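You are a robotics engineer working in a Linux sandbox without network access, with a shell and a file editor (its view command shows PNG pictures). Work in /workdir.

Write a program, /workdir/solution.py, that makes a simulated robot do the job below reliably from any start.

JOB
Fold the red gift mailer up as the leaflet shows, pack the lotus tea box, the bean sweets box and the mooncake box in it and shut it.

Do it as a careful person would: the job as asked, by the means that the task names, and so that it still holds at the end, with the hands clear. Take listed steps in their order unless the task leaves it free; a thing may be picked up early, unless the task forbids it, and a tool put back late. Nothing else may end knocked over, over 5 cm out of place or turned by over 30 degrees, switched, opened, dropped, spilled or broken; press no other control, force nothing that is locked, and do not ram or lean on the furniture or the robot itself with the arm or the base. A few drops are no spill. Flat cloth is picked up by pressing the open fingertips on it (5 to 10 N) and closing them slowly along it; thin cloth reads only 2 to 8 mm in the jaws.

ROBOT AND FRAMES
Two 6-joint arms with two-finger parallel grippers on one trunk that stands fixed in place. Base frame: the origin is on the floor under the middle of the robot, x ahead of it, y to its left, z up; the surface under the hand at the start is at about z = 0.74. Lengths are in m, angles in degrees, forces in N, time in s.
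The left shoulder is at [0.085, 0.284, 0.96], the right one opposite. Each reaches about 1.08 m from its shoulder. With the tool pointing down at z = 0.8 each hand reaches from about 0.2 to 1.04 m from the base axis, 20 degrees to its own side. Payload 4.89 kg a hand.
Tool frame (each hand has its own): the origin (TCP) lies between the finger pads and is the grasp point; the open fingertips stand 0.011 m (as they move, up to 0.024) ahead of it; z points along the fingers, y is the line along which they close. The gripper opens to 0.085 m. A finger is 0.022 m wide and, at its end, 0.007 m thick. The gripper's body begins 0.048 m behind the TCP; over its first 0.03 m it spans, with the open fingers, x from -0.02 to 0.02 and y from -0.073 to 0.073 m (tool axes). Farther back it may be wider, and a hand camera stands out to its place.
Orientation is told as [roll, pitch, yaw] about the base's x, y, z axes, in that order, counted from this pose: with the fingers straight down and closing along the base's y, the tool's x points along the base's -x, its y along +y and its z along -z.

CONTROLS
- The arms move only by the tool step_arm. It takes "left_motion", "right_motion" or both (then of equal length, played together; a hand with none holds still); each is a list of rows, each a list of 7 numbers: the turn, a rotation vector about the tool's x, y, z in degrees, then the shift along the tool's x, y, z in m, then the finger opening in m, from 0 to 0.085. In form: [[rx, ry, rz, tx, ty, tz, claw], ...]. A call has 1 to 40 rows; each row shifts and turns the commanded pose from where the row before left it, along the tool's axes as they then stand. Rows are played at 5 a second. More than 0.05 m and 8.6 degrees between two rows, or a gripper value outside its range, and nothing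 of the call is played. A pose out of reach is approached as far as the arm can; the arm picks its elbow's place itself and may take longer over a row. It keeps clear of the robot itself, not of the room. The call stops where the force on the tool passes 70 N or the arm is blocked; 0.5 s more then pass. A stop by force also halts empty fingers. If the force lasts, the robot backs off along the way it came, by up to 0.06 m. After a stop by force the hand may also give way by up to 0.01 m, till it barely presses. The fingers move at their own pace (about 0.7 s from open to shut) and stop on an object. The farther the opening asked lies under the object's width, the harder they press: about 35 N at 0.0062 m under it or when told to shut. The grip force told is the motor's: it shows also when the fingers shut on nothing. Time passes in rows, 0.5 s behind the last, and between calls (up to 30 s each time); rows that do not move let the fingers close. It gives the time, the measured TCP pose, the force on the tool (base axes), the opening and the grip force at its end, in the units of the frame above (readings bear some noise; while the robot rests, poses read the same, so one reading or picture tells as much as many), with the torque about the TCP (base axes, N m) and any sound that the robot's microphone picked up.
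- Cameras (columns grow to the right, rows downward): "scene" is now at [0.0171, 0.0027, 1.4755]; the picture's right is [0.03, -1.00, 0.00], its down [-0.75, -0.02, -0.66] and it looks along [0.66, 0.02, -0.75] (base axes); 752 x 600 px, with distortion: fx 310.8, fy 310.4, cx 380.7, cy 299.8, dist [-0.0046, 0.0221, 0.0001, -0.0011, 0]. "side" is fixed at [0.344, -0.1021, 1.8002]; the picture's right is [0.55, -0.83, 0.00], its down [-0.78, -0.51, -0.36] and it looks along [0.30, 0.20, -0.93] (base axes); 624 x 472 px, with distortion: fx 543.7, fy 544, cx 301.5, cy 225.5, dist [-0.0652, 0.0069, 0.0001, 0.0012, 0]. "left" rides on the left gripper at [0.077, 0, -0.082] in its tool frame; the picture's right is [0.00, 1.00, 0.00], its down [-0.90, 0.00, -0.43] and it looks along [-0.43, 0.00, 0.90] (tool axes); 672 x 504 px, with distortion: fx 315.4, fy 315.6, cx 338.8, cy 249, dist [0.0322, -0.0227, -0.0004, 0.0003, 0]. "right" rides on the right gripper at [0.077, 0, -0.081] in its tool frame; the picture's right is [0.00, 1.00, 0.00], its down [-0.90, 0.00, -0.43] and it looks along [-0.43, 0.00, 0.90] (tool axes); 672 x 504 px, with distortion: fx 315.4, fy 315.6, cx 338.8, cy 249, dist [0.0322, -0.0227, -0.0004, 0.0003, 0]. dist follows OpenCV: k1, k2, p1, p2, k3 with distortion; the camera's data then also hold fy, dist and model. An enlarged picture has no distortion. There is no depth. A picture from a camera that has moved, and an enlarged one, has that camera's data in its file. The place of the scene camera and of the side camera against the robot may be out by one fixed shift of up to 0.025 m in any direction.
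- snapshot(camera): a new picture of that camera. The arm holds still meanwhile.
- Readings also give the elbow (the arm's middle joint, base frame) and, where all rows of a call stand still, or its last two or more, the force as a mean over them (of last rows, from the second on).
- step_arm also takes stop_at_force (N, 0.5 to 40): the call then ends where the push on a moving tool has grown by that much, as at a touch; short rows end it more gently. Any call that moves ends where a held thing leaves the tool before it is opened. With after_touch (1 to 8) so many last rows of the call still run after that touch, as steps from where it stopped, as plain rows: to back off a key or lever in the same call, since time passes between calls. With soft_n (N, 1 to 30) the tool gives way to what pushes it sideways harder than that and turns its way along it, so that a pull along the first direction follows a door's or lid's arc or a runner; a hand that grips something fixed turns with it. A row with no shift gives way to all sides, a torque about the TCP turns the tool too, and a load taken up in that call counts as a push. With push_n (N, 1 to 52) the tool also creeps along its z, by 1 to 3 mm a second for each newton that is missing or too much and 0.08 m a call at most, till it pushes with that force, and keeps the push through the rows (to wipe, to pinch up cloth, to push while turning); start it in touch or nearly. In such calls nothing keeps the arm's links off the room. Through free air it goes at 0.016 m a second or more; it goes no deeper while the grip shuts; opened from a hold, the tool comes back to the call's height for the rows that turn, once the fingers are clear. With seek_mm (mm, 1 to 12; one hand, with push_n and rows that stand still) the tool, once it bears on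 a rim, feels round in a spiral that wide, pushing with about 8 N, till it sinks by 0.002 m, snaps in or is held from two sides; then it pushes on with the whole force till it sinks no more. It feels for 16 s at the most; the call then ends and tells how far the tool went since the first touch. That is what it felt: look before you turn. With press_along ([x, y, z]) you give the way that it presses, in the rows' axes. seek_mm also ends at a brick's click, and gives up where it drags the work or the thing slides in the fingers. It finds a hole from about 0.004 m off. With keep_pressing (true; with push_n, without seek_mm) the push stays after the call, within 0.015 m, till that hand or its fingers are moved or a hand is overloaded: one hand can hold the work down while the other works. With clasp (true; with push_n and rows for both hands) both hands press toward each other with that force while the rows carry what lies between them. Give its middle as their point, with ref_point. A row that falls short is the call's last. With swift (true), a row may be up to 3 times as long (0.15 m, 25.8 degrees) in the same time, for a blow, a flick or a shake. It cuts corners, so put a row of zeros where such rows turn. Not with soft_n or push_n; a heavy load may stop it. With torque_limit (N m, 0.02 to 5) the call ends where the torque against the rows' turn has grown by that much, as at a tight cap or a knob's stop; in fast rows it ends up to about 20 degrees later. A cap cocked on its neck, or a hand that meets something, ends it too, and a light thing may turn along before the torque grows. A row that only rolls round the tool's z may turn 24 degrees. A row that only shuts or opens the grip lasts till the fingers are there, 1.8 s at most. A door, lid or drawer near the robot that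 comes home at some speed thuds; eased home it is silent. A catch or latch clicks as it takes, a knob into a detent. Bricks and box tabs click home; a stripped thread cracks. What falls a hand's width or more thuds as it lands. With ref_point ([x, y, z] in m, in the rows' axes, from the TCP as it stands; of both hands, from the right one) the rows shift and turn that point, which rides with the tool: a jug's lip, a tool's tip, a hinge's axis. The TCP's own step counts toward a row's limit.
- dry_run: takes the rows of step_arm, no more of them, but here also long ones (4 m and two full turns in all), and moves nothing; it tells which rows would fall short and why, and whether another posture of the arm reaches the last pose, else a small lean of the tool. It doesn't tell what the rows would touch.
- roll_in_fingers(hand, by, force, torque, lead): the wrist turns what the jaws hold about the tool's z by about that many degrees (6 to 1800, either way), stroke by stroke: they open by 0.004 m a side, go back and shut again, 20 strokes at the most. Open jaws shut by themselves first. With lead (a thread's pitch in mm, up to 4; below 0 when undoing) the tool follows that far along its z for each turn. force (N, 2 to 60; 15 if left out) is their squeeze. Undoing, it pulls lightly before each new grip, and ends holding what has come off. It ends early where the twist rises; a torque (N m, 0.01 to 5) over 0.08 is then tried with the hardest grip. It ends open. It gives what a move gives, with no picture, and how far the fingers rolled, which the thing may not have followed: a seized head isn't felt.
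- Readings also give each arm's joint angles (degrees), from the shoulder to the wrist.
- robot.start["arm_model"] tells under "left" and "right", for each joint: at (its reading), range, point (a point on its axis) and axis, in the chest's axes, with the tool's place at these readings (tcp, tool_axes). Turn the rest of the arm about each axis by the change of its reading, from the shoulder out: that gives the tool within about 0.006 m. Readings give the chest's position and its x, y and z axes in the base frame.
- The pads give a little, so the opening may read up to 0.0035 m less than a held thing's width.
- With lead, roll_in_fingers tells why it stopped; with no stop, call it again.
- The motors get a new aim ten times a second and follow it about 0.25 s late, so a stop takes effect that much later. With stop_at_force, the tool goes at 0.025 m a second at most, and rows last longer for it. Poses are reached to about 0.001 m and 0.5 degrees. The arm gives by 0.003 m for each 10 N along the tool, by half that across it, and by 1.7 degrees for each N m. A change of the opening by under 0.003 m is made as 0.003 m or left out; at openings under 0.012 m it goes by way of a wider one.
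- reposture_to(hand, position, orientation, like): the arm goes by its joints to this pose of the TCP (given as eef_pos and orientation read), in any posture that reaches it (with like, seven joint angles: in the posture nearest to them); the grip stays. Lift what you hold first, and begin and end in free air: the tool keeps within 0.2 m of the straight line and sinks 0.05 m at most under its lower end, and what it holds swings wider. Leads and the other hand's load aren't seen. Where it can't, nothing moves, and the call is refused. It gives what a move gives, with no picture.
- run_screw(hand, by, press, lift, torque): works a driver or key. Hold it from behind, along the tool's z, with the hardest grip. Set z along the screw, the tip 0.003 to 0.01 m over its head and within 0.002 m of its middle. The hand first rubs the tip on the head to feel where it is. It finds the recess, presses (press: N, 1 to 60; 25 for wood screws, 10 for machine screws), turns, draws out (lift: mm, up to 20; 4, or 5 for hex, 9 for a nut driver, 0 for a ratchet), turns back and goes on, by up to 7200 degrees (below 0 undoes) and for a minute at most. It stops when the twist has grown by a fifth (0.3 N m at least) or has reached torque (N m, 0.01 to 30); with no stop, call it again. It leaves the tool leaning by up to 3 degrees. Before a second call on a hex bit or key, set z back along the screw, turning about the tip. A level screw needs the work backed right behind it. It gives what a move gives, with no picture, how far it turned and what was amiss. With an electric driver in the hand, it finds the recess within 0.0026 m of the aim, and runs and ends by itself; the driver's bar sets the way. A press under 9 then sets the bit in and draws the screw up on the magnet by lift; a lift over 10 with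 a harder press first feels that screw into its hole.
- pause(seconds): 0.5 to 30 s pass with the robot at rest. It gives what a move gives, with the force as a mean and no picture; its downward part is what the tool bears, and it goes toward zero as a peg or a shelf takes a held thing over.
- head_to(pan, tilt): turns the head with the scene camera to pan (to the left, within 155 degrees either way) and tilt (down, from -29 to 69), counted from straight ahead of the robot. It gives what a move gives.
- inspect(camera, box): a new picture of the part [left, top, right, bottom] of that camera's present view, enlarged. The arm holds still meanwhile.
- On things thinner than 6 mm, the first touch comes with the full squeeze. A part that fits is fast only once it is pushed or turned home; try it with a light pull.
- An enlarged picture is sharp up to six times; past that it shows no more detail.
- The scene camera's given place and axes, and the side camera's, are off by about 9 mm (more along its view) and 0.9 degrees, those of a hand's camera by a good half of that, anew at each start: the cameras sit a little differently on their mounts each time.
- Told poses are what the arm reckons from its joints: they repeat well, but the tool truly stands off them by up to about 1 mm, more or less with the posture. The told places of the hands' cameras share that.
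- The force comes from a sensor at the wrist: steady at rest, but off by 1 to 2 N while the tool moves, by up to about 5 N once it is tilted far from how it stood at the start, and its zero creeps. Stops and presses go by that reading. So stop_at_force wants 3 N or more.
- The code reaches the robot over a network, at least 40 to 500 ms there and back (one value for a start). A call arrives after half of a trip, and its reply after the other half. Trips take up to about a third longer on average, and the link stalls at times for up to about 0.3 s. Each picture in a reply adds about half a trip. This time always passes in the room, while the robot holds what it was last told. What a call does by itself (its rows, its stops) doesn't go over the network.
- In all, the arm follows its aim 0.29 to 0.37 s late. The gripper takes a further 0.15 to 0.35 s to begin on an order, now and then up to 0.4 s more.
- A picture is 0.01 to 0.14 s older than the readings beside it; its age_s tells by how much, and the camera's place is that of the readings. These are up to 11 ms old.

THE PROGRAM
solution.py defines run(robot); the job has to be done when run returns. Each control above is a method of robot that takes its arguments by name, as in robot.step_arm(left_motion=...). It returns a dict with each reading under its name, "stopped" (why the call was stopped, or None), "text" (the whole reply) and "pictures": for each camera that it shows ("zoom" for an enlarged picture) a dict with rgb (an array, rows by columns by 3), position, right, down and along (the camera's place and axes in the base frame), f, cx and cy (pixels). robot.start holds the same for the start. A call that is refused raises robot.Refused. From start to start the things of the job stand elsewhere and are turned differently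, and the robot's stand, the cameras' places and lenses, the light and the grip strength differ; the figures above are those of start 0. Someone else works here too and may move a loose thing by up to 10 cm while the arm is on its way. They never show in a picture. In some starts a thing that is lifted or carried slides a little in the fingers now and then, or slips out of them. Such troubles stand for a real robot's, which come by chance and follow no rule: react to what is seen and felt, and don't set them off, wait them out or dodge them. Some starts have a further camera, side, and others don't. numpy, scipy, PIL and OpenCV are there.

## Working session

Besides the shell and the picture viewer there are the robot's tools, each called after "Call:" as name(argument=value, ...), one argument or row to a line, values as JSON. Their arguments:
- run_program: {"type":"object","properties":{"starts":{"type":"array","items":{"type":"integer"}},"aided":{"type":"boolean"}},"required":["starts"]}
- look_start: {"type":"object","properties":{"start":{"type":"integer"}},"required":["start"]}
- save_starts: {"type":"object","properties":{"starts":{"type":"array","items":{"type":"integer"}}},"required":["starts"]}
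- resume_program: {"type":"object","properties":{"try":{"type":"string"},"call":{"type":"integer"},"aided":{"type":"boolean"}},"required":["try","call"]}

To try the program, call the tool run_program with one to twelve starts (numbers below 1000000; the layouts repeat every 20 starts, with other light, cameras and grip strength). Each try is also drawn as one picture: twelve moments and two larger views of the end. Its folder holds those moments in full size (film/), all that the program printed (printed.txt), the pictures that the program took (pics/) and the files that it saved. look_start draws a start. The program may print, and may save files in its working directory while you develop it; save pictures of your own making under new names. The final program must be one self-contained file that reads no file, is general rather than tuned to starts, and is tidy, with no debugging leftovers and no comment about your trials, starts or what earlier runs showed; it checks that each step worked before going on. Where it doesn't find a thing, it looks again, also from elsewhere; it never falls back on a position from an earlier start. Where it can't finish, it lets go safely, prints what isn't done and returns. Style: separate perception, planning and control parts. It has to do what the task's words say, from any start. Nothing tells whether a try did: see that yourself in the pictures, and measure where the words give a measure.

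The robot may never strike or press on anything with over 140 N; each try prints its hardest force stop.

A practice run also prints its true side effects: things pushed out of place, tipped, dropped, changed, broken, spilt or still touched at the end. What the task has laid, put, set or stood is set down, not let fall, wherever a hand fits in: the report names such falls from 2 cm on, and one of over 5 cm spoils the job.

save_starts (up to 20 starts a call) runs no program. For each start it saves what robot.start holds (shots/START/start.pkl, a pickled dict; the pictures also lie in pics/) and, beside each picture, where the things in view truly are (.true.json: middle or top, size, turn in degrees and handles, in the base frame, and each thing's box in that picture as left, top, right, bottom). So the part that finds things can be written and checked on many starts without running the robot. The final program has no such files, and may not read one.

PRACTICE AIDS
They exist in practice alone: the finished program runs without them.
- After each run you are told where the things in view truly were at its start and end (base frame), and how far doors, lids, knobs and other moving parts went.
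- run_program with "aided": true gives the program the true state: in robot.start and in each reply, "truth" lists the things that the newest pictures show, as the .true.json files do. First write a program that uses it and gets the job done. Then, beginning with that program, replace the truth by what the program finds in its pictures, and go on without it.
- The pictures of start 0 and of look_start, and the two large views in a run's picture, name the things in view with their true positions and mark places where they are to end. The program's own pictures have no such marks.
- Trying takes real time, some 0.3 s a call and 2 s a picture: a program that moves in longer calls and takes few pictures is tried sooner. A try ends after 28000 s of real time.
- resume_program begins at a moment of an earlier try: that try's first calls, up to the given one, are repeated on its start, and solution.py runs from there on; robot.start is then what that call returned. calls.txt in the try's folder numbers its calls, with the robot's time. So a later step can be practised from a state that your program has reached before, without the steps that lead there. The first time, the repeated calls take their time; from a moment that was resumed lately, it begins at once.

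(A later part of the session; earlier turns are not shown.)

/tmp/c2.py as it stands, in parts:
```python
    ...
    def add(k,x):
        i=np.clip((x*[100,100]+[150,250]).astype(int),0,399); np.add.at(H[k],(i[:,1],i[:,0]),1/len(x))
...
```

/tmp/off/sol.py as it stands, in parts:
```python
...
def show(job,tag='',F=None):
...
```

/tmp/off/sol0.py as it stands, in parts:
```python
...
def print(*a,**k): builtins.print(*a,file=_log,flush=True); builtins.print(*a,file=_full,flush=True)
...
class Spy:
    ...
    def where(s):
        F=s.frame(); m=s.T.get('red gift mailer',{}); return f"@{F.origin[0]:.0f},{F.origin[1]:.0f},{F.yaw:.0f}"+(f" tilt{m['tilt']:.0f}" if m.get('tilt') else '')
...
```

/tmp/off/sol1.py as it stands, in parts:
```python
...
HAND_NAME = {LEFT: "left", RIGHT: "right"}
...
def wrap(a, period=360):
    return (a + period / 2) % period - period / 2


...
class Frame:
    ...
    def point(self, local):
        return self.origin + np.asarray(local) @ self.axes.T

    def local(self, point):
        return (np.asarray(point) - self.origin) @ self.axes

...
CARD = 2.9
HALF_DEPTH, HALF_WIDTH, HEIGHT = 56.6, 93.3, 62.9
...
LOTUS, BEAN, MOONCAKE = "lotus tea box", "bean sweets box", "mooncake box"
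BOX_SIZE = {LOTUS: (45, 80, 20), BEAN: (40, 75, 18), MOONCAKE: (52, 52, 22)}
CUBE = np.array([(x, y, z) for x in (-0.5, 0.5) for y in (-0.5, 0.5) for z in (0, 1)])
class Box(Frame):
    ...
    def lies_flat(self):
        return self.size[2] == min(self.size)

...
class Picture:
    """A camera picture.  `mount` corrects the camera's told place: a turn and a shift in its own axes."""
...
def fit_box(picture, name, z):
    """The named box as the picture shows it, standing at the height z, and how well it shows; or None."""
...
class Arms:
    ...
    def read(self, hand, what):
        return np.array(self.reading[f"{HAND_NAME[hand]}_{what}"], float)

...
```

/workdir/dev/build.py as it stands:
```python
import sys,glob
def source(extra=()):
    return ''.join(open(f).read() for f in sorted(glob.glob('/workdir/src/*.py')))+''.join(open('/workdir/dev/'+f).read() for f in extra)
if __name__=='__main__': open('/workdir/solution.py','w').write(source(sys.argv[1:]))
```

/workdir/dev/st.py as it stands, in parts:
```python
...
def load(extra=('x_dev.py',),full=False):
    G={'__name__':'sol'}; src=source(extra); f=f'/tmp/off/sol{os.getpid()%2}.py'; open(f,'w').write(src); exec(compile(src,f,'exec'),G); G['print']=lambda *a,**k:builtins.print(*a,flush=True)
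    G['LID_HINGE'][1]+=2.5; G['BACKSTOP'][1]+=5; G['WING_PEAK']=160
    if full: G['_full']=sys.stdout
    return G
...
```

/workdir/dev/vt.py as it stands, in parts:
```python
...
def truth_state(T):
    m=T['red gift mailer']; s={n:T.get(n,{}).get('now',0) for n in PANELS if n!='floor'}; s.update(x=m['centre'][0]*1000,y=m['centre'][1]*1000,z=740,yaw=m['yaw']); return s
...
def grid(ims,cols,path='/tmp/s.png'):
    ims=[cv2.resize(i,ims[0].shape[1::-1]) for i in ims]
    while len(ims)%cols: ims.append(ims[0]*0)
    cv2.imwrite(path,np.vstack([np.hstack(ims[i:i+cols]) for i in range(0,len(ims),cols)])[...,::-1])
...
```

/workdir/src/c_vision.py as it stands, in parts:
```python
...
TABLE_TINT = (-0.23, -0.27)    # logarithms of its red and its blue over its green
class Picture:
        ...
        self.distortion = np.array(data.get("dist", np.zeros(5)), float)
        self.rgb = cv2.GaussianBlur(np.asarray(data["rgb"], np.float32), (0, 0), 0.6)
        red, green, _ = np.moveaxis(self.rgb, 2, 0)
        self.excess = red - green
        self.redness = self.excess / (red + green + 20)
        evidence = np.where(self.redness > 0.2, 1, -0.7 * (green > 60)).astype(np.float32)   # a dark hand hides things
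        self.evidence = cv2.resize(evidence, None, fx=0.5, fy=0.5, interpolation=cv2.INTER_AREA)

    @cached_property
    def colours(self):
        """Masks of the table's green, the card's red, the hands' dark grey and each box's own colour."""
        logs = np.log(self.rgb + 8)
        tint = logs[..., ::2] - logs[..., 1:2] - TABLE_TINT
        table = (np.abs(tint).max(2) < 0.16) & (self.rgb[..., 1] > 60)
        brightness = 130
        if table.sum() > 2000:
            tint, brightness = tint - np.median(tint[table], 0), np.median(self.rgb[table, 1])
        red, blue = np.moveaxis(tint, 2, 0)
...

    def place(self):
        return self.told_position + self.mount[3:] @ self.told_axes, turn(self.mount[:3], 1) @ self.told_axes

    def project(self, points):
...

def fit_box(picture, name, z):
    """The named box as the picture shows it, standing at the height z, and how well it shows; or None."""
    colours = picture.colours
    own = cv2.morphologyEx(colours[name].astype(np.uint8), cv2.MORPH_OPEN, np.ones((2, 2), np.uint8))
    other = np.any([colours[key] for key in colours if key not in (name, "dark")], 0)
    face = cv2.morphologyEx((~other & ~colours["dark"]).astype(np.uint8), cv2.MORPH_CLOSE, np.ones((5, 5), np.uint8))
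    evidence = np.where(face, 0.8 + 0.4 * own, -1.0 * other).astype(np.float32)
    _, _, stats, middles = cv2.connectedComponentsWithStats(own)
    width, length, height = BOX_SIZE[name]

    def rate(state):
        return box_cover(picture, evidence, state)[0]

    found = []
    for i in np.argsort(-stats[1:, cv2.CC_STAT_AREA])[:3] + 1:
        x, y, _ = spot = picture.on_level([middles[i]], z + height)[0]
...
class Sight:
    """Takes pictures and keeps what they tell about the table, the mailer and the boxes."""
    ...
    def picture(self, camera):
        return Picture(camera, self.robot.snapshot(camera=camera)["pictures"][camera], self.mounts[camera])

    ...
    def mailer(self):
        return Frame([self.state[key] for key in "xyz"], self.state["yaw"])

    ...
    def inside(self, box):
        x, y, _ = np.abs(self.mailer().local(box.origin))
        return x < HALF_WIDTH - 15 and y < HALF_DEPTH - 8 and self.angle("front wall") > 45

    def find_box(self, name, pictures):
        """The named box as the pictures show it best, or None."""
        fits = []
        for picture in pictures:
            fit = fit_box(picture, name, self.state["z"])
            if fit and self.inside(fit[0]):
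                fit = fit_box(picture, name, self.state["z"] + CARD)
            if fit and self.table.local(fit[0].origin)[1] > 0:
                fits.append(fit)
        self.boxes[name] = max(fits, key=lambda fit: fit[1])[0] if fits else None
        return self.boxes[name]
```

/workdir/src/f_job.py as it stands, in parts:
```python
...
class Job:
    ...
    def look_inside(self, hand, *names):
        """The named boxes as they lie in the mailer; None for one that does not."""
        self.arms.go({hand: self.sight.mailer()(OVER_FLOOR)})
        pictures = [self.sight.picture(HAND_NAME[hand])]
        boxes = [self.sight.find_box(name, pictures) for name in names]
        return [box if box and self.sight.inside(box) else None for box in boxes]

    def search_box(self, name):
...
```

```bash
cd /workdir; for s in 25 23 38; do echo == $s; awk '/^-- roll the right/{c++} c==1' runs/023_start$s/full.txt | head -32 | cut -c1-220; done
```

```text
== 25
-- roll the right wall over its ears
#150 t260 R 93,0,71.8 F0,-0,0 w69 @592,-1,-90 
#151 t261 R 93,1,63.5 F1,-0,6 w70 @592,-1,-90 bw73
#152 t262 R 93,1,63.1 F1,-0,8 w70 @592,-1,-90 fw76
#153 t263 R 93,0,62.6 F0,-0,7 w71 @592,-1,-90 fw78 bw76
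#154 t264 R 92,0,59.8 F0,0,6 w62 @592,-1,-90 fw84 bw82
#155 t270 R 92,1,58.3 F1,-1,6 w53 @592,-1,-90 fw88 lid-1 bw86
#156 t276 R 92,0,57.2 F1,-0,6 w48 @592,-1,-90 fw90 lid-3
#157 t282 R 93,0,56.7 F1,-0,6 w42 @592,-1,-90 bw88
#158 t287 R 93,0,55.9 F1,-0,8 w37 @592,-1,-90 lid-5
#159 t290 L -89,6,16.4 F-1,1,-1 w30 | R 93,0,56.0 F0,-1,9 w37 @592,-1,-90 
#160 t292 L -89,7,15.2 F-2,1,-1 w3 | R 93,0,56.0 F1,0,8 w37 @592,-1,-90 lbe91 lfe90
#161 t296 L -90,7,15.3 F-1,0,0 w3 | R 241,-1,9.3 F1,1,-1 @592,-2,-90 lid-2
#162 t298 L -90,7,16.5 F-0,1,-1 w3 | R 242,-0,9.4 F1,1,-1 @591,-1,-90 tilt6 low5
#163 t299 L -91,7,16.6 F0,1,-1 w3 | R 210,-0,9.3 F1,1,-2 @591,-1,-90 tilt6 
#164 t300 L -90,6,16.1 F-1,1,-1 w3 | R 192,-1,52.5 F1,2,-4 @592,-2,-90 tilt1 low1 row25 rwt8 riw7
#165 t302 L -90,6,16.0 F-1,1,-1 w3 | R 165,-1,85.4 F2,1,-3 w24 @592,-2,-90 tilt1 row53
#166 t304 L -90,7,15.8 F-1,1,-1 w3 | R 125,0,107.1 F2,1,-2 w61 @591,-2,-90 tilt1 rfe89 row82 rbe89
#167 t306 L -89,8,15.6 F-2,1,-1 w3 | R 103,1,86.2 F2,1,-0 w61 @591,-1,-90 row90 rwt19 riw13
#168 t307 L -89,7,15.6 F-2,1,-1 w3 | R 90,-0,77.5 F2,-0,1 w61 @592,-1,-90 rwt47
#169 t309 L -89,7,15.6 F-1,1,-1 w3 | R 80,-0,63.5 F1,0,1 w61 @591,-1,-90 rwt76
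#170 t310 L -89,7,15.7 F-0,1,-1 w3 | R 80,0,51.6 F0,1,1 w61 @591,-1,-90 rwt95 riw11
#171 t311 L -90,7,15.4 F0,0,-1 w3 | R 85,0,42.0 F-2,0,2 w61 @591,-2,-90 rwt99 riw25
#172 t312 L -90,7,15.5 F-1,1,-2 w3 | R 72,-0,28.6 F1,-0,2 w45 @591,-2,-90 riw36
#173 t314 L -89,7,15.6 F-3,1,-1 w3 | R 80,-1,24.9 F3,0,0 w30 @592,-1,-90 riw53
#174 t315 L -89,6,15.6 F1,1,-1 w3 | R 85,-1,25.0 F-2,0,0 w22 @592,-2,-90 riw64
#175 t317 L -90,6,15.7 F0,1,-2 w3 | R 89,-0,26.8 F1,1,6 w14 @592,-2,-90 lbe89 rwt72 riw102
#176 t318 L -90,6,15.7 F-1,1,-1 w3 | R 90,-0,24.7 F-1,-1,7 w9 @592,-2,-90 riw108
#177 t320 L -90,6,15.7 F-0,1,-1 w3 | R 90,-0,22.6 F0,0,9 w10 @592,-2,-90 rwt80 riw100 heard: click, click
#178 t322 L -90,6,15.7 F-1,0,-1 w3 | R 90,-0,22.6 F0,0,13 w10 @592,-2,-90 
#179 t324 L -119,-34,125.1 F-1,1,-1 w30 | R 117,-31,132.0 F0,0,-0 w30 @592,-1,-90 lbe80 lfe88
#180 t325  @592,-1,-90 
== 23
-- roll the right wall over its ears
#132 t263 R 92,-0,71.8 F0,-0,-0 w67 @610,2,-90 
#133 t265 R 92,1,63.0 F0,-0,6 w68 @610,2,-90 
#134 t266 R 92,1,62.5 F1,-0,7 w68 @610,2,-90 
#135 t267 R 92,1,61.6 F1,-0,7 w69 @610,2,-90 fw79 bw76
#136 t269 R 92,-0,57.9 F1,-1,5 w52 @610,2,-90 fw87 bw85
#137 t275 R 92,0,58.2 F1,-1,5 w54 @610,2,-90 
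#138 t277 R 92,-0,56.8 F1,-0,7 w46 @610,2,-90 fw89 lid-3 bw87
#139 t283 R 92,-0,56.8 F1,-0,7 w44 @610,2,-90 
#140 t285 R 92,0,55.7 F1,-1,8 w37 @610,2,-90 fw91 lid-6 bw89
#141 t289 L -89,8,14.7 F-1,-0,0 w30 | R 92,0,55.8 F0,-1,9 w37 @610,2,-90 
#142 t291 L -90,8,15.2 F-1,0,0 w3 | R 92,0,55.8 F1,-1,9 w37 @610,2,-90 lfe90 lbe90
#143 t296 L -90,9,15.2 F-1,-1,1 w3 | R 240,-1,8.9 F0,0,-2 @609,1,-90 lid-2
#144 t297 L -91,8,15.9 F0,-0,0 w3 | R 241,-2,8.9 F-0,0,-2 @610,2,-90 tilt6 low6
#145 t299 L -91,8,15.9 F-0,-0,1 w3 | R 209,-2,8.7 F0,-0,-1 @610,2,-90 tilt6 
#146 t300 L -90,9,15.5 F-1,-0,0 w3 | R 191,-1,52.2 F-0,-0,-3 @609,1,-90 tilt1 low1 row26 rwt8 riw7
#147 t303 L -90,9,15.5 F-1,-0,0 w3 | R 164,-1,85.0 F1,-0,-3 w23 @609,1,-90 tilt1 row53
#148 t305 L -90,9,15.4 F-1,0,1 w3 | R 125,0,107.0 F1,-1,-1 w60 @609,1,-90 rbe89 row83
#149 t306 L -90,7,15.5 F-2,0,0 w3 | R 102,2,86.1 F3,0,1 w60 @609,2,-91 rfe90 row90 rwt20 riw13
#150 t308 L -90,7,15.5 F-2,0,0 w3 | R 89,2,77.8 F3,0,1 w60 @609,2,-91 rwt46
#151 t310 L -89,7,15.5 F-1,-0,-0 w3 | R 79,1,63.0 F2,-0,1 w60 @609,2,-91 rwt77
#152 t311 L -89,7,15.6 F-1,-0,0 w3 | R 79,1,52.4 F1,-0,2 w60 @609,2,-91 rwt94 riw11
#153 t313 L -90,7,15.3 F1,-1,-0 w3 | R 84,1,41.5 F-1,-0,3 w60 @609,1,-91 rwt99 riw24
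#154 t315 L -89,7,15.4 F-6,-0,-0 w3 | R 75,1,27.8 F7,-1,4 w39 @609,3,-91 riw40
#155 t316 L -89,7,15.5 F-1,0,0 w3 | R 78,2,25.4 F1,-1,2 w32 @609,2,-91 riw49
#156 t318 L -90,7,15.5 F-0,-0,0 w3 | R 84,1,25.0 F-0,0,-0 w23 @609,1,-91 riw62
#157 t320 L -91,8,15.3 F3,-0,0 w3 | R 84,0,25.1 F-3,-0,0 w22 @609,-1,-90 lfe88 lbe88 rwt95 riw68
#158 t321 L -91,8,15.3 F3,-1,1 w3 | R 85,0,24.6 F-6,-0,4 w22 @609,-1,-90 
#159 t322 L -91,8,15.3 F3,-1,0 w3 | R 85,0,24.6 F-2,-3,10 w22 @609,-1,-90 
#160 t323 L -91,8,15.3 F3,-0,0 w3 | R 85,0,24.6 F-2,-4,15 w22 @609,-1,-90 rwt93
#161 t326 L -121,-4,125.0 F-0,-0,-0 w30 | R 103,70,131.6 F1,-0,-0 w30 @544,5,-108 tilt66 lfe69 lbe83 fw81 rbe80 rfe85 row54 rwt60 riw38
#162 t328  @543,5,-108 tilt66 row52 rwt57
== 38
-- roll the right wall over its ears
#123 t222 R 92,0,72.8 F-0,-0,-0 w70 @590,-1,-90 
#124 t223 R 92,1,63.5 F0,-0,5 w70 @590,-1,-90 
#125 t224 R 92,1,63.0 F0,0,7 w70 @590,-1,-90 
#126 t225 R 92,1,62.0 F0,-0,6 w71 @590,-1,-90 fw78 bw76
#127 t226 R 92,1,59.6 F1,-0,5 w61 @590,-1,-90 fw83 bw82
#128 t232 R 92,0,58.3 F0,-0,5 w54 @590,-1,-90 fw86 bw85 lid-1
#129 t234 R 92,-0,57.2 F1,-0,5 w49 @590,-1,-90 fw88
#130 t240 R 92,-0,56.4 F0,-0,6 w44 @590,-1,-90 bw87 lid-3
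#131 t241 R 92,-0,56.1 F1,-0,4 w39 @590,-1,-90 bw85 lid-1 stopped in row 1 (right hand): the held thing left the tool; the commanded pose is now the measured one
#132 t242 R 92,-1,54.9 F0,-0,8 w40 @590,-1,-90 bw87
#133 t244 L -89,8,16.8 F1,-2,1 w30 | R 92,-1,54.7 F-0,-0,7 w40 @590,-1,-90 
#134 t246 L -90,8,16.1 F1,-2,1 w3 | R 92,-1,54.7 F-0,-0,7 w40 @590,-1,-90 lfe90 lbe90
#135 t251 L -90,8,16.1 F0,-2,2 w3 | R 241,-3,8.8 F-1,-0,1 @590,-1,-90 
#136 t252 L -91,9,16.2 F1,-2,2 w3 | R 242,-2,9.1 F-1,-0,1 @589,-1,-90 tilt6 low6
#137 t253 L -91,9,16.2 F1,-2,2 w3 | R 210,-1,9.0 F-1,-0,0 @589,-1,-90 tilt6 
#138 t255 L -90,8,16.4 F0,-1,2 w3 | R 191,-2,52.4 F-0,0,-0 @590,-2,-90 tilt1 row26 rwt8 riw7 low1
#139 t257 L -90,8,16.4 F-0,-1,1 w3 | R 165,-2,84.8 F-0,-1,0 w23 @590,-1,-90 tilt1 row54
#140 t259 L -90,8,16.2 F0,-1,1 w3 | R 125,-1,106.8 F0,0,-0 w60 @590,-1,-90 rfe89 row83 rbe89
#141 t260 L -89,8,16.0 F-2,-0,1 w3 | R 104,-1,85.4 F1,-0,2 w60 @590,0,-90 row90 rwt20 riw13
#142 t262 L -89,7,16.1 F-1,-1,1 w3 | R 90,1,77.0 F1,0,2 w60 @589,0,-91 rwt48
#143 t263 L -89,7,16.0 F-0,-1,1 w3 | R 80,1,62.4 F1,-0,2 w60 @589,0,-91 rwt78
#144 t265 L -90,7,16.0 F-0,-1,1 w3 | R 79,2,51.2 F0,0,1 w60 @589,-1,-91 rwt96 riw10
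#145 t266 L -90,7,16.1 F2,-1,1 w3 | R 86,2,41.0 F-2,0,2 w60 @589,-1,-91 rwt99 riw26
#146 t268 L -90,7,16.1 F1,-2,1 w3 | R 73,1,27.7 F-1,0,1 w45 @589,-1,-91 riw36
#147 t269 L -90,7,16.1 F1,-1,0 w3 | R 79,1,24.7 F-1,-0,0 w32 @589,-1,-91 riw51 stopped in row 1 (right hand): the held thing left the tool; the commanded pose is now the measured one
#148 t270 L -90,7,16.1 F0,-1,0 w3 | R 79,1,24.7 F-0,-0,0 w32 @589,-1,-91 
#149 t272 L -91,9,16.2 F2,-1,1 w3 | R 84,-1,25.0 F-2,0,-0 w22 @589,-2,-90 rwt96 riw66
#150 t273 L -91,8,16.1 F5,-2,1 w3 | R 84,-0,25.6 F-5,0,2 w21 @589,-4,-90 rwt90 riw74
#151 t274 L -91,7,16.1 F6,-2,0 w3 | R 85,-1,24.3 F-6,-1,5 w20 @590,-4,-90 riw76 lfe88 lbe88
#152 t276 L -92,7,16.1 F5,-1,1 w3 | R 86,-1,24.6 F-1,-1,11 w18 @590,-4,-90 rwt81 riw87
#153 t277 L -92,7,16.2 F5,0,1 w3 | R 86,-1,24.7 F-1,-4,18 w17 @590,-4,-90 rwt79 riw90
```

```bash
cd /workdir; awk '/^-- roll the right/{c++} c>=1' runs/023_start27/full.txt | sed -n '21,100p' | cut -c1-200 | sed 's/@[0-9,-]* //' | awk 'NR<=14 || /^--|look|stopped|Could|click|tilt[1-9][0-9]/'; echo; awk '/^-- roll the left/{c++} c==1' runs/023_start25/full.txt | sed -n '1,4p;15,26p' | cut -c1-200; awk '/^-- roll the left/{c++} c==1' runs/023_start27/full.txt | head -5 | cut -c1-250
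```

```text
#131 t288 L -88,7,16.5 F-0,0,-0 w3 | R 81,1,64.4 F2,1,3 w60 rwt76
#132 t290 L -89,7,16.5 F0,-0,-0 w3 | R 80,1,52.3 F1,-0,2 w60 rwt95 riw11
#133 t291 L -89,7,16.5 F2,0,-0 w3 | R 86,0,41.7 F0,0,3 w60 rwt99 riw27
#134 t292 L -89,7,16.5 F1,0,-0 w3 | R 74,1,28.7 F0,2,2 w46 riw36
#135 t294 L -90,7,16.5 F2,0,-0 w3 | R 79,1,25.4 F-1,1,2 w32 riw50
#136 t296 L -91,7,16.6 F3,0,-1 w3 | R 84,1,25.6 F-3,2,-1 w22 riw64
#137 t298 L -90,7,16.5 F4,0,-0 w3 | R 87,-1,26.4 F-2,0,3 w16 rwt77 riw93
#138 t300 L -89,6,16.6 F1,0,1 w3 | R 91,-0,25.7 F-0,-1,7 w10 riw102
#139 t301 L -89,6,16.6 F1,1,1 w3 | R 91,-0,25.7 F1,-3,15 w10 
#140 t302 L -89,6,16.5 F0,2,2 w3 | R 91,-0,25.6 F1,-4,19 w10 rwt79
#141 t305 L -121,-34,126.3 F0,0,-0 w30 | R 116,-31,132.1 F0,0,0 w30 lfe85 riw99 lbe81
#142 t307  
  look True 0.76 [-1.6 -0.1] 0.1 row89(90) rwt84(80) riw97(99) rfe180(90) rbe108
#144 t307 right wall ove: False F19 rfe90 fw91 row90 rwt80 riw99 rbe90 bw88 
-- roll the right wall over its ears
#146 t315 R 93,-9,65.8 F0,-0,12 w64 rwt86 riw93 bw87 heard: click, click
#148 t319 R 93,-7,65.7 F0,1,2 w51 rwt92 riw88 stopped in row 1 (right hand): the held thing left the tool; the commanded pose is now the measured one
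#155 t332 L -89,3,16.3 F-0,0,-1 w3 | R 109,-5,80.5 F0,1,0 w34 riw86 stopped in row 3 (right hand): the held thing left the tool; the commanded pose is now the measured one
  look True 0.77 [-1.1 -0.9] -0.1 fw90 bw87
#177 t371 right wall ove: True F28 rwt92 riw88  stopped in row 1 (right hand): the held thing left the tool; the commanded pose is now the measured one stopped in row 3 (right hand): the he
-- roll the left wall over its ears
#180 t380 L -242,1,25.2 F0,-2,2 w10 | R 90,6,16.3 F2,1,-0 w9  stops so far: 1, the hardest at 70 N stopped in row 9 (left hand): the force on the tool passed its limit at 70 N (the readings
#180 t380 left wall over: X F3   stops so far: 1, the hardest at 70 N stopped in row 9 (left hand): the force on the tool passed its limit at 70 N (the readings are from after the 
Could not roll the left wall over its ears: a move was cut short: stopped in row 9 (left hand): the force on the tool passed its limit at 70 N (the readings are from after the stop); the commanded pos
  look True 0.78 [-1.  -0.7] -0.1 
-- roll the left wall over its ears
#203 t424 L -90,0,24.5 F2,-0,4 w10 | R 90,6,15.8 F1,2,-1 w9 lwt80 liw100 heard: click, click stops so far: 1, the hardest at 70 N

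-- roll the left wall over its ears
#183 t328 R 91,5,16.0 F1,-0,-1 w30 @592,-1,-90 
#184 t330 R 90,3,15.2 F1,0,-1 w10 @593,-3,-90 
#185 t334 L -242,-5,10.5 F-0,2,0 | R 90,5,15.2 F2,0,-0 w9 @593,-3,-91 
#196 t349 L -72,-4,29.2 F-0,-0,2 w45 | R 90,5,15.2 F-0,1,-0 w9 @593,-2,-91 liw36
#197 t351 L -78,-4,26.6 F-0,-0,0 w32 | R 91,5,15.2 F1,1,-0 w9 @593,-2,-91 liw50
#198 t352 L -84,-4,26.2 F2,1,0 w22 | R 90,5,15.5 F-1,-0,-0 w9 @593,-2,-91 liw64 lwt97
#199 t354 L -89,-3,27.8 F0,1,5 w12 | R 90,5,15.5 F-0,0,-1 w9 @593,-2,-91 liw107 lwt70
#200 t355 L -89,-4,22.7 F0,0,-0 w10 | R 90,5,15.5 F1,0,-1 w9 @593,-2,-91 liw100 lwt80 heard: click, click stopped in row 1 (left hand): the held thing left the tool; the commanded pose is now the meas
#201 t356 L -89,-3,22.5 F0,-1,3 w10 | R 90,5,15.5 F1,1,-0 w9 @593,-2,-91 
#202 t357 L -89,-3,21.1 F1,-0,4 w10 | R 91,5,15.2 F0,3,-1 w9 @593,-2,-91 
#203 t358 L -89,-3,19.8 F-1,-3,9 w10 | R 91,5,15.1 F1,2,-0 w9 @593,-2,-91 
#204 t361 L -116,-34,131.7 F-0,-0,-0 w30 | R 120,-35,126.0 F1,0,-1 w30 @593,-3,-91 riw98
#205 t362  @593,-3,-91 
  look True 0.72 [-1.  -1.2] -0.0 fw90 bw88
#207 t362 left wall over: True F10 @593,-3,-91 lbe90 liw99 lwt80 low90  stopped in row 1 (left hand): the held thing left the tool; the commanded pose is now the measured one
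-- roll the left wall over its ears
#178 t375 R 91,6,16.0 F2,1,0 w30 @589,1,-90 
#179 t377 R 90,6,16.3 F2,1,-0 w9 @589,0,-90 riw89
#180 t380 L -242,1,25.2 F0,-2,2 w10 | R 90,6,16.3 F2,1,-0 w9 @589,0,-90  stops so far: 1, the hardest at 70 N stopped in row 9 (left hand): the force on the tool passed its limit at 70 N (the readings are from after the stop); the commanded pose is n
#180 t380 left wall over: X F3 @589,0,-90   stops so far: 1, the hardest at 70 N stopped in row 9 (left hand): the force on the tool passed its limit at 70 N (the readings are from after the 
```

```bash
cd /workdir; cat dev/st.py; cat /tmp/a2.py; grep -n "tab\|latch\|knuckle" dev/sim.py | head; wc dev/sim.py; head -3 runs/023_start23/calls.txt | cut -c1-200; sed -n '141,146p' runs/023_start23/calls.txt | cut -c1-120
```

```text
"""run stages on the stand-in; states are cached by name"""
import sys,os,time,builtins,copy,traceback; sys.path.insert(0,'/workdir/dev')
from sim import *
from build import source
os.makedirs('/tmp/off',exist_ok=True); os.chdir('/tmp/off')
ED=dict(zip([1,5,8,14,10,13,15,16,18,2,4,6,7,9,11,0,12,19,3,17],[.33]*4+[.38]*5+[.43]*6+[.48]*3+[.53]*2))
def load(extra=('x_dev.py',),full=False):
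    G={'__name__':'sol'}; src=source(extra); f=f'/tmp/off/sol{os.getpid()%2}.py'; open(f,'w').write(src); exec(compile(src,f,'exec'),G); G['print']=lambda *a,**k:builtins.print(*a,flush=True)
    G['LID_HINGE'][1]+=2.5; G['BACKSTOP'][1]+=5; G['WING_PEAK']=160
    if full: G['_full']=sys.stdout
    return G
FAR={'lotus tea box':(.62,-.45,0),'bean sweets box':(.62,.42,0),'mooncake box':(.74,.42,0)}
def new(edge=.415,y=0,yaw=-90,back=.027,**kw):
    kw.setdefault('boxes',FAR); S=Sim(18,pose=(edge+back,y,yaw),edge=edge,**kw); S.film=0.2; return S
def save(S,n): pickle.dump((S.edge,S.d.qpos.copy(),S.d.ctrl.copy(),S.d.mocap_pos.copy(),S.d.mocap_quat.copy(),S.cr.rest,S.cr.peak,S.cmd,S.aim,S.q,S.locked),open(f'/tmp/off/{n}.pkl','wb'))
def restore(n,**kw):
    e,q,c,mp,mq,r,p,cmd,aim,Q,lk=pickle.load(open(f'/tmp/off/{n}.pkl','rb')); S=new(e,**kw)
    S.d.qpos[:]=q; S.d.qvel[:]=0; S.d.ctrl[:]=c; S.d.mocap_pos[:]=mp; S.d.mocap_quat[:]=mq; S.cr.rest=r; S.cr.peak=p; S.cmd=cmd; S.aim=aim; S.q=Q; S.locked=lk
    S.tick(0.05); S.start={**S.start,**S.read()}; S.frames=[]; return S
def play(G,S,first=0,last=15,name=None):
    J=G['devjob'](S); J.sight.sync(); todo=J.to_do; J.robot.old2=J.robot.angles(); J.robot.old=J.robot.angles()
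    if first: J.overview=[0]; [J.sight.find_box(n,0) for n in BOX]
    if S.locked: J.sight.fixed={'x'}
    for i in range(first,last):
        J.to_do=[todo[i]]; J.work()
        if J.to_do: break
        if name: save(S,f'{name}{i+1}')
    return J
def sheet(S,times=None,n=6,cols=3,**kw):
    kw.setdefault('size',(420,340)); kw.setdefault('scale',800); kw.setdefault('az',200); kw.setdefault('el',25); kw.setdefault('centre',(S.edge+.04,0,.82)); S.sheet('/tmp/s.png',times=times,n=n,cols=cols,**kw)
import sys; sys.path.insert(0,'/workdir/dev')
from st import *
G=load(full=len(sys.argv)>4); S=restore(sys.argv[1]+'_'+sys.argv[2]); play(G,S,int(sys.argv[2]),int(sys.argv[3]),sys.argv[1]+'_')
122:        <asset>{meshes}</asset><worldbody><geom name="table" type="box" size="0.4 0.7 0.0125" pos="{s.edge+0.4} 0 0.7275" friction="{mu}"/><geom name="platform" type="box" size="0.1 0.5 0.02" pos="0.06 0 0.78" contype="0" conaffinity="0"/>{X}</worldbody>
174:                P=a+(b-a)*u; best=min(best,(np.hypot(np.maximum(s.edge-P[:,0],0),np.maximum(P[:,2]-.74,0)).min()-r,f'{h} arm{i+1} table'))
268:            col=(60,60,60) if n=='platform' else (110,160,115) if n=='table' else (90,90,130) if n.startswith('left_') else (120,105,80) if n.startswith('right_') else (230,200,60) if n in BOX else (235,120,70) if 'ear' in n or 'wing' in n else (200,60,110) if 'inner' in n or 'tuck' in n else (215,60,55)
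  313  1529 24333 dev/sim.py
1 0.2 s snapshot
2 2.6 s step_arm
3 2.9 s snapshot
141 288.9 s step_arm
142 290.8 s step_arm
143 295.8 s step_arm
144 297.2 s step_arm
145 298.7 s step_arm
146 300.5 s step_arm
```

```bash
cd /workdir; cat dev/vt.py; cat /tmp/b1.py; cat /tmp/c2.py; grep -n "none\|^#.*box\|^#.*lotus\|Could" runs/023_start25/log.txt runs/023_start27/log.txt | cut -c1-200 | head -30; ls runs/023_start25/box* runs/023_start27/box* | xargs -n1 basename | tr '\n' ' '
```

```text
import sys; sys.path.insert(0,'/workdir/dev')
from st import *
G=load(()); globals().update({k:v for k,v in G.items() if not k.startswith('__') and k not in('print','Sim')})
def truth_state(T):
    m=T['red gift mailer']; s={n:T.get(n,{}).get('now',0) for n in PANELS if n!='floor'}; s.update(x=m['centre'][0]*1000,y=m['centre'][1]*1000,z=740,yaw=m['yaw']); return s
def overlay(p,state,k=1,reach=3):
    m=Marks(p,state); pl=placed_panels(state); m.seek(pl,reach); im=cv2.resize(p.rgb.clip(0,255).astype(np.uint8),None,fx=k,fy=k,interpolation=cv2.INTER_CUBIC)
    e=np.abs(((m.pixels(pl)-m.targets)*m.normals).sum(1))
    for u,f,l,x in zip(m.pixels(pl),m.found,m.line,e):
        cv2.circle(im,tuple(np.round((u+.5)*k-.5).astype(int).tolist()),1,(0,0,0) if not f else (255,255,0) if x>1.5 else (0,255,255) if l else (0,0,255),-1)
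    return im
def grid(ims,cols,path='/tmp/s.png'):
    ims=[cv2.resize(i,ims[0].shape[1::-1]) for i in ims]
    while len(ims)%cols: ims.append(ims[0]*0)
    cv2.imwrite(path,np.vstack([np.hstack(ims[i:i+cols]) for i in range(0,len(ims),cols)])[...,::-1])
ab=lambda k:''.join(w[0] for w in k.split()) if ' ' in k else k
import sys; sys.path.insert(0,'/tmp')
from c2 import *
R={}; ims=[]; t0=time.time(); n0=0
for f,p,T,D in data():
    if 'held' in f or p.camera=='scene': continue
    for n in BOX_SIZE:
        r=fit_box(p,n,740.5+(2.9 if '_in' in f else 0)); n0+=1; t=T.get(n); kind=f.split('_')[-1][:-4] if D else 'start'
        if t:
            c=np.array(t['centre'])*1000; px=p.project(Box(c[0],c[1],740,t['yaw'],BOX_SIZE[n]).corners()); full=p.shows(px).all()
        bad=None
        if r and t:
            e=(r[0].origin-c)[:2]; ey=wrap(r[0].yaw-t['yaw'],r[0].symmetry); R.setdefault(kind,[]).append((*e,ey,r[1]))
            if not r[0].lies_flat() or np.hypot(*e)>(12 if kind=='start' else 5) or abs(ey)>6: bad=f'off {e.round()} {ey:.0f} {r[0].size} q{r[1]:.2f} full{full}'
        elif r: bad=f'extra {r[0].origin.round()} q{r[1]:.2f}'
        elif t and full: bad='missed'
        if bad:
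            print(len(ims),f,n[0],bad); im=p.rgb.clip(0,255).astype(np.uint8).copy()
            if r: cv2.polylines(im,[cv2.convexHull(p.project(r[0].corners()).astype(np.int32))],True,(255,0,255)); px=p.project(r[0].corners())
            u,v=np.clip(px.mean(0).astype(int),80,[672-80,504-80]); ims.append(im[v-80:v+80,u-80:u+80])
print((time.time()-t0)/n0)
for k,v in R.items(): v=np.array(v); print(k,len(v),np.percentile(np.abs(v),[10,50,90],axis=0).round(2).tolist())
grid(ims[:40],10)
import sys; sys.path.insert(0,'/workdir/dev')
from vt import *
def data():
    for f in sorted(glob.glob('/workdir/runs/022_*/box_*.pkl'))+sorted(glob.glob('/workdir/runs/021_*/box_*.pkl')):
        D=pickle.load(open(f,'rb')); mf=os.path.dirname(f)+'/mounts.pkl'
        M=pickle.load(open(mf,'rb')) if os.path.exists(mf) else {'left':np.array([-0.3,0.2,0.3,-2.7,1.0,-0.9]),'right':np.array([0.4,-0.5,0.8,3.5,0.2,0.4])}
        for c,p in D['pics'].items(): yield f[14:],Picture(c,p,M.get(c,np.zeros(6))),{n:t for n,t in D['truth'].items() if n in BOX_SIZE and n in D.get('seen',BOX_SIZE)},D
    for s in sorted(os.listdir('/workdir/shots'),key=int):
        d=pickle.load(open(f'/workdir/shots/{s}/start.pkl','rb'))
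        for c in('scene','left','right'):
            T={t['name']:t for t in json.load(open(glob.glob(f'/workdir/shots/{s}/pics/*{c}.true.json')[0]))['things'] if t['name'] in BOX_SIZE}
            yield f'{s}/{c}',Picture(c,d['pictures'][c],np.zeros(6)),T,None
if __name__=='__main__':
  H=[np.zeros((400,400)) for _ in range(4)]; tabs=[]
  for f,p,T,D in data():
    L=np.log(p.rgb+8); uv=np.stack([L[...,0]-L[...,1],L[...,2]-L[...,1]],-1)
    g=(uv[...,0]<-0.1)&(uv[...,0]>-.6)&(p.rgb[...,1]>60); tab=np.median(uv[g],0); tabs.append([*tab,np.median(p.rgb[g][:,1])]); uv=uv-tab
    def add(k,x):
        i=np.clip((x*[100,100]+[150,250]).astype(int),0,399); np.add.at(H[k],(i[:,1],i[:,0]),1/len(x))
    add(3,uv[p.rgb.max(2)>50].reshape(-1,2)[::7])
    for k,n in enumerate(BOX_SIZE):
        if n not in T or not D: continue
        t=T[n]; C=np.array([[a,b,c] for a in(-.4,.4) for b in(-.4,.4) for c in(-.4,.4)])*BOX_SIZE[n]@turn_z(t['yaw']).T+np.array(t['centre'])*1000
        m=np.zeros(uv.shape[:2],np.uint8); cv2.fillConvexPoly(m,cv2.convexHull(p.project(C).astype(np.int32)),1); m=(m>0)&(p.rgb.max(2)>50)
        if m.sum()>600: add(k,uv[m])
  tabs=np.array(tabs); print(np.percentile(tabs,[0,5,50,95,100],axis=0).round(2))
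  ims=[]
  for h in H:
    im=cv2.applyColorMap((np.clip(np.log10(cv2.GaussianBlur(h,(0,0),1)/h.sum()+1e-9)+6,0,4)*63).astype(np.uint8),cv2.COLORMAP_INFERNO)[...,::-1].copy()
    for x in range(0,400,50): im[x,::4]=120; im[::4,x]=120
    im[250,::2]=255; im[::2,150]=255; ims.append(im)
  grid(ims,4)
runs/023_start25/log.txt:3:#44 t56 boxes out of: True F2 @479,139,149  l:-319,438,10,31 b:82,-278,9,31 m:161,-157,11,-21
runs/023_start25/log.txt:10:  box lotu none
runs/023_start25/log.txt:11:#236 t404 lotus tea box: False F2 @593,-5,-91  l:49,2,13,-1 b:-423,-48,9,1 m:-358,-177,11,39
runs/023_start25/log.txt:12:  box lotu none
runs/023_start25/log.txt:13:  box lotu none
runs/023_start25/log.txt:14:  box lotu none
runs/023_start25/log.txt:15:  box lotu none
runs/023_start25/log.txt:16:#253 t419 lotus tea box: False F2 @593,-5,-91  l:49,2,13,-1 b:-423,-48,9,1 m:-358,-177,11,39
runs/023_start25/log.txt:17:  box lotu none
runs/023_start25/log.txt:18:  box lotu none
runs/023_start25/log.txt:19:  box lotu none
runs/023_start25/log.txt:20:  box lotu none
runs/023_start25/log.txt:21:#270 t433 lotus tea box: False F2 @593,-5,-91  l:49,2,13,-1 b:-423,-48,9,1 m:-358,-177,11,39
runs/023_start25/log.txt:22:  box lotu none
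runs/023_start25/log.txt:23:  box lotu none
runs/023_start25/log.txt:24:  box lotu none
runs/023_start25/log.txt:25:  box lotu none
runs/023_start25/log.txt:26:#287 t448 lotus tea box: False F2 @593,-5,-91  l:49,2,13,-1 b:-423,-48,9,1 m:-358,-177,11,39
runs/023_start27/log.txt:3:#29 t42 boxes out of: True F2 @576,24,-36  l:199,-354,10,36 b:-56,464,9,-38 m:-192,275,11,-44
runs/023_start27/log.txt:12:Could not roll the left wall over its ears: a move was cut short: stopped in row 9 (left hand): the force on the tool passed its limit at 70 N (the readings are from after 
runs/023_start27/log.txt:14:#238 t480 lotus tea box: True F3 @588,-3,-90  l:48,-1,13,-1 b:-435,215,9,16 m:-401,-7,11,9 stops so far: 1, the hardest at 70 N
runs/023_start27/log.txt:17:  box moon none
runs/023_start27/log.txt:18:  box moon none
runs/023_start27/log.txt:19:  box moon none
runs/023_start27/log.txt:20:  box moon none
runs/023_start27/log.txt:21:  box moon none
runs/023_start27/log.txt:22:  box moon none
runs/023_start27/log.txt:23:#317 t611 mooncake box: X F3 @588,-1,-90  l:49,-1,13,-1 b:-51,0,12,1 m:-2,2,14,0 stops so far: 1, the hardest at 70 N
runs/023_start27/log.txt:24:Could not pack the mooncake box: the mooncake box is not in sight
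runs/023_start27/log.txt:25:  box moon none
box_010.pkl box_012.pkl box_014.pkl box_025.pkl box_027.pkl box_038.pkl box_209.pkl box_221.pkl box_226.pkl box_233.pkl box_239.pkl box_242.pkl box_245.pkl box_248.pkl box_250.pkl box_256.pkl box_259.pkl box_262.pkl box_265.pkl box_267.pkl box_273.pkl box_276.pkl box_279.pkl box_282.pkl box_284.pkl box_010.pkl box_012.pkl box_023.pkl box_211.pkl box_223.pkl box_228.pkl box_235.pkl box_240.pkl box_250.pkl box_252.pkl box_264.pkl box_269.pkl box_276.pkl box_282.pkl box_285.pkl box_287.pkl box_299.pkl box_305.pkl box_308.pkl box_311.pkl box_314.pkl box_317.pkl box_325.pkl box_329.pkl box_332.pkl box_335.pkl box_338.pkl box_341.pkl box_349.pkl box_353.pkl box_356.pkl box_359.pkl box_362.pkl box_365.pkl box_373.pkl box_377.pkl box_380.pkl box_383.pkl box_386.pkl box_389.pkl 
```

```bash
cd /workdir; cat > /tmp/b3.py <<'E'
import sys; sys.path.insert(0,'/workdir/dev')
from vt import *
ims=[]; ms=[]
for f in ['25/box_226','25/box_233','27/box_287','27/box_299']:
    D=pickle.load(open(f'/workdir/runs/023_start{f}.pkl','rb')); c=list(D['pics'])[-1]; p=Picture(c,D['pics'][c],D['mounts'][c]); C=p.colours
    im=p.rgb.clip(0,255).astype(np.uint8); m=np.full_like(im,255)
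    for k,col in (('table',(150,220,150)),('card',(200,0,0)),('dark',(60,60,60)),(LOTUS,(0,130,0)),(BEAN,(0,0,255)),(MOONCAKE,(255,200,0))): m[C[k]]=col
    ims.append(im[60:400,140:540]); ms.append(m[60:400,140:540]); print(f,c,D['name'],[(n[0],fit_box(p,n,743) is not None) for n in BOX_SIZE])
grid(ims+ms,4)
E
python3 /tmp/b3.py
```

```text
25/box_226 right lotus tea box [('l', True), ('b', False), ('m', False)]
25/box_233 right lotus tea box [('l', False), ('b', False), ('m', False)]
27/box_287 left mooncake box [('l', False), ('b', False), ('m', True)]
27/box_299 left mooncake box [('l', True), ('b', True), ('m', False)]
```

View /tmp/s.png

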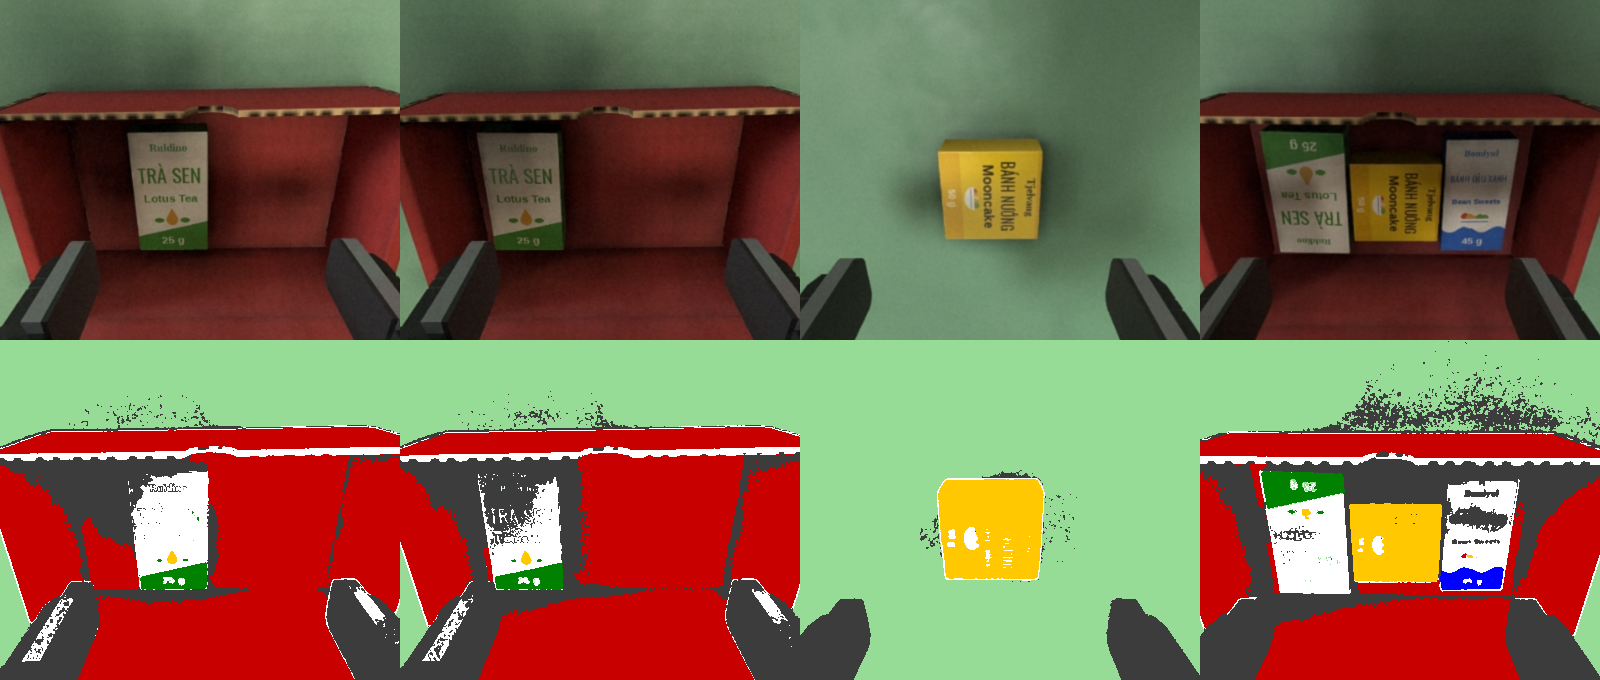

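```bash
cd /workdir; cp -r src /tmp/src_bak3; python3 - <<'E'
import re
p='src/c_vision.py'; s=open(p).read()
a=s.index('    @cached_property\n    def colours'); b=s.index('    def place(self)')
s=s[:a]+'''    def masks(self, dimmest):
        """Masks of the table's green, the card's red, the hands' dark grey and each box's own colour."""
        logs = np.log(self.rgb + dimmest / 6)
        tint = logs[..., ::2] - logs[..., 1:2] - TABLE_TINT
        table = (np.abs(tint).max(2) < 0.16) & (self.rgb[..., 1] > 60)
        brightness = 130
        if table.sum() > 2000:
            tint, brightness = tint - np.median(tint[table], 0), np.median(self.rgb[table, 1])
        red, blue = np.moveaxis(tint, 2, 0)
        lit = self.rgb.max(2) > dimmest
        grey = (np.abs(red - 0.2) < 0.16) & (np.abs(blue - 0.2) < 0.26) & (self.rgb[..., 1] < 0.65 * brightness)
        return {"table": lit & (np.abs(tint).max(2) < 0.14), "card": (self.redness > 0.2) & (blue > -0.35),
                "dark": ~lit | grey,
                LOTUS: (self.rgb[..., 1] > 0.8 * dimmest) & (red < 0.02) & (blue < -0.18),
                BEAN: lit & (red < 0.12) & (blue > 0.43),
                MOONCAKE: lit & (np.abs(red - 0.48) < 0.22) & (blue < -0.35)}

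    @cached_property
    def colours(self):
        return self.masks(dimmest=45)

    def colours_within(self, *solids):
        """The masks for a shady part of the picture, where all the solids (given by their corners) show."""
        window = np.ones(self.redness.shape, bool)
        for corners in solids:
            outline = cv2.convexHull(self.project(corners).astype(np.int32))
            window &= cv2.fillConvexPoly(np.zeros(window.shape, np.uint8), outline, 1) > 0
        colours = {key: mask & window for key, mask in self.masks(dimmest=18).items() if key != "table"}
        return {**colours, "dark": ~window | (self.rgb.max(2) < 14)}

'''+s[b:]
a=s.index('def fit_box('); b=s.index('    _, _, stats, middles = cv2.connectedComponentsWithStats(own)')
s=s[:a]+'''def fit_box(picture, colours, name, z):
    """The named box as the picture shows it, standing at the height z, and how well it shows; or None."""
    own = cv2.morphologyEx(colours[name].astype(np.uint8), cv2.MORPH_OPEN, np.ones((2, 2), np.uint8))
    other = np.any([colours[key] for key in colours if key not in (name, "dark")], 0)
    face = cv2.morphologyEx((~other & ~colours["dark"]).astype(np.uint8), cv2.MORPH_CLOSE, np.ones((5, 5), np.uint8))
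    if name == MOONCAKE:     # it has no white face, unlike its neighbours
        other |= face > 0
        face &= cv2.morphologyEx(cv2.dilate(own, None), cv2.MORPH_CLOSE, np.ones((15, 15), np.uint8))
    evidence = np.where(face, 0.8 + 0.4 * own, -1.0 * other).astype(np.float32)
'''+s[b:]
a=s.index('    def find_box(')
s=s[:a]+'''    def find_box(self, name, pictures):
        """The named box on the table as the pictures show it best, or None."""
        fits = [fit_box(picture, picture.colours, name, self.state["z"]) for picture in pictures]
        fits = [fit for fit in fits if fit and self.table.local(fit[0].origin)[1] > 0]
        self.boxes[name] = max(fits, key=lambda fit: fit[1])[0] if fits else None
        return self.boxes[name]

    def packed_box(self, name, picture):
        """The named box as it lies in the mailer, or None."""
        room, opening = (self.mailer().point(CUBE * size + (0, 0, z)) for size, z in
                         (((166, 108, 30), CARD), ((166, 104, 0), HEIGHT + CARD)))
        fit = fit_box(picture, picture.colours_within(room, opening), name, self.state["z"] + CARD)
        self.boxes[name] = fit[0] if fit and self.inside(fit[0]) else None
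        return self.boxes[name]
'''
open(p,'w').write(s)
p='src/f_job.py'; s=open(p).read()
s=s.replace('''        pictures = [self.sight.picture(HAND_NAME[hand])]
        boxes = [self.sight.find_box(name, pictures) for name in names]
        return [box if box and self.sight.inside(box) else None for box in boxes]
''','''        picture = self.sight.picture(HAND_NAME[hand])
        return [self.sight.packed_box(name, picture) for name in names]
''')
open(p,'w').write(s)
E
sed -i 's/r=fit_box(p,n,/r=fit_box(p,p.colours,n,/' /tmp/b1.py
cat > /tmp/b4.py <<'E'
import sys; sys.path.insert(0,'/workdir/dev')
from vt import *
R=[]; ims=[]; seenpic=set(); rng=np.random.default_rng(0); K=[float(a) for a in sys.argv[2:]] or [1]
for f in sorted(glob.glob(sys.argv[1]+'/box_*.pkl')):
    D=pickle.load(open(f,'rb')); T=D['truth']
    if 'red gift mailer' not in T: continue
    st=D.get('state') or truth_state(T)
    if st['front wall']<60: continue
    M=D.get('mounts') or (pickle.load(open(os.path.dirname(f)+'/mounts.pkl','rb')) if os.path.exists(os.path.dirname(f)+'/mounts.pkl') else {'left':np.array([-0.3,0.2,0.3,-2.7,1.0,-0.9]),'right':np.array([0.4,-0.5,0.8,3.5,0.2,0.4])})
    c=list(D['pics'])[-1]; d=D['pics'][c]; V=Sight(None); V.state=st; F=V.mailer(); e=F.local(np.array(d['position'])*1000)
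    if c=='scene' or abs(e[0])>25 or not -110<e[1]<-60 or e[2]>230: continue
    key=(f[:-12],c,*[round(T[n]['centre'][i]*300) for n in BOX_SIZE if n in T for i in (0,1)])
    if key in seenpic: continue
    seenpic.add(key)
    for k in K:
        p=Picture(c,{**d,'rgb':(d['rgb']*k+rng.normal(0,3*(k!=1),d['rgb'].shape)).clip(0,255)},M[c]); o=[]; im=p.rgb.clip(0,255).astype(np.uint8).copy(); bad=0
        for n in BOX_SIZE:
            b=V.packed_box(n,p); t=T.get(n); tin=t and abs(F.local(np.array(t['centre'])*1000)[:2]).max()<75
            if b: cv2.polylines(im,[cv2.convexHull(p.project(b.corners()).astype(np.int32))],True,(255,0,255))
            if b and tin: er=F.local(b.origin)-F.local(np.array(t['centre'])*1000); o.append(f"{n[0]} {er[0]:.1f},{er[1]:.1f},{wrap(b.yaw-t['yaw'],90):.0f}{'' if b.lies_flat() else ' EDGE'}"); bad|=np.hypot(*er[:2])>3
            elif b or tin: o.append(n[0]+(' EXTRA' if b else ' MISSED')); bad=1
        print(f[14:-4],k,*o,sep=' | ')
        if bad: ims.append(im[100:360,170:510])
if ims: grid(ims[:12],4)
E
python3 /tmp/b4.py '/workdir/runs/02[123]_*' 1 0.6
```

```text
021_start18/box_074_in | 1.0 | l 0.0,0.9,0
021_start18/box_074_in | 0.6 | l -0.1,2.6,0
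021_start18/box_091_in | 1.0 | l 0.6,-0.2,0
021_start18/box_091_in | 0.6 | l 0.7,2.5,0
021_start18/box_104_in | 1.0 | l 0.8,-0.5,0 | m 0.3,1.2,-2
021_start18/box_104_in | 0.6 | l 0.8,2.1,-0 | m 0.2,0.0,-1
023_start25/box_221 | 1.0 | l 0.2,-0.7,0
023_start25/box_221 | 0.6 | l 0.0,-1.0,0
023_start25/box_233 | 1.0 | l 0.7,-0.6,-0
023_start25/box_233 | 0.6 | l 1.3,-0.3,-0
023_start27/box_223 | 1.0 | l 0.2,0.4,-0
023_start27/box_223 | 0.6 | l 0.2,0.6,-1
023_start27/box_235 | 1.0 | l 1.3,0.2,-0
023_start27/box_235 | 0.6 | l 1.4,-0.1,-0
023_start27/box_264 | 1.0 | l 1.1,-1.1,0 | b 1.1,-0.7,-1
023_start27/box_264 | 0.6 | l 1.3,-0.6,0 | b 0.9,-0.6,-1
023_start27/box_276 | 1.0 | l 0.9,-1.3,0 | b 1.2,-0.8,0
023_start27/box_276 | 0.6 | l 1.0,-1.0,0 | b 1.2,-0.5,0
023_start27/box_299 | 1.0 | l 1.1,-0.9,-0 | b 1.2,-0.5,-0 | m 0.3,0.6,-1
023_start27/box_299 | 0.6 | l 1.4,-0.3,-0 | b 0.9,-0.0,0 | m -0.0,0.3,0
023_start27/box_317 | 1.0 | l 1.0,0.7,-0 | b 0.3,1.0,0 | m -0.1,6.4,0
023_start27/box_317 | 0.6 | l 1.5,1.1,0 | b -0.0,1.6,1 | m 0.0,2.2,-1
```

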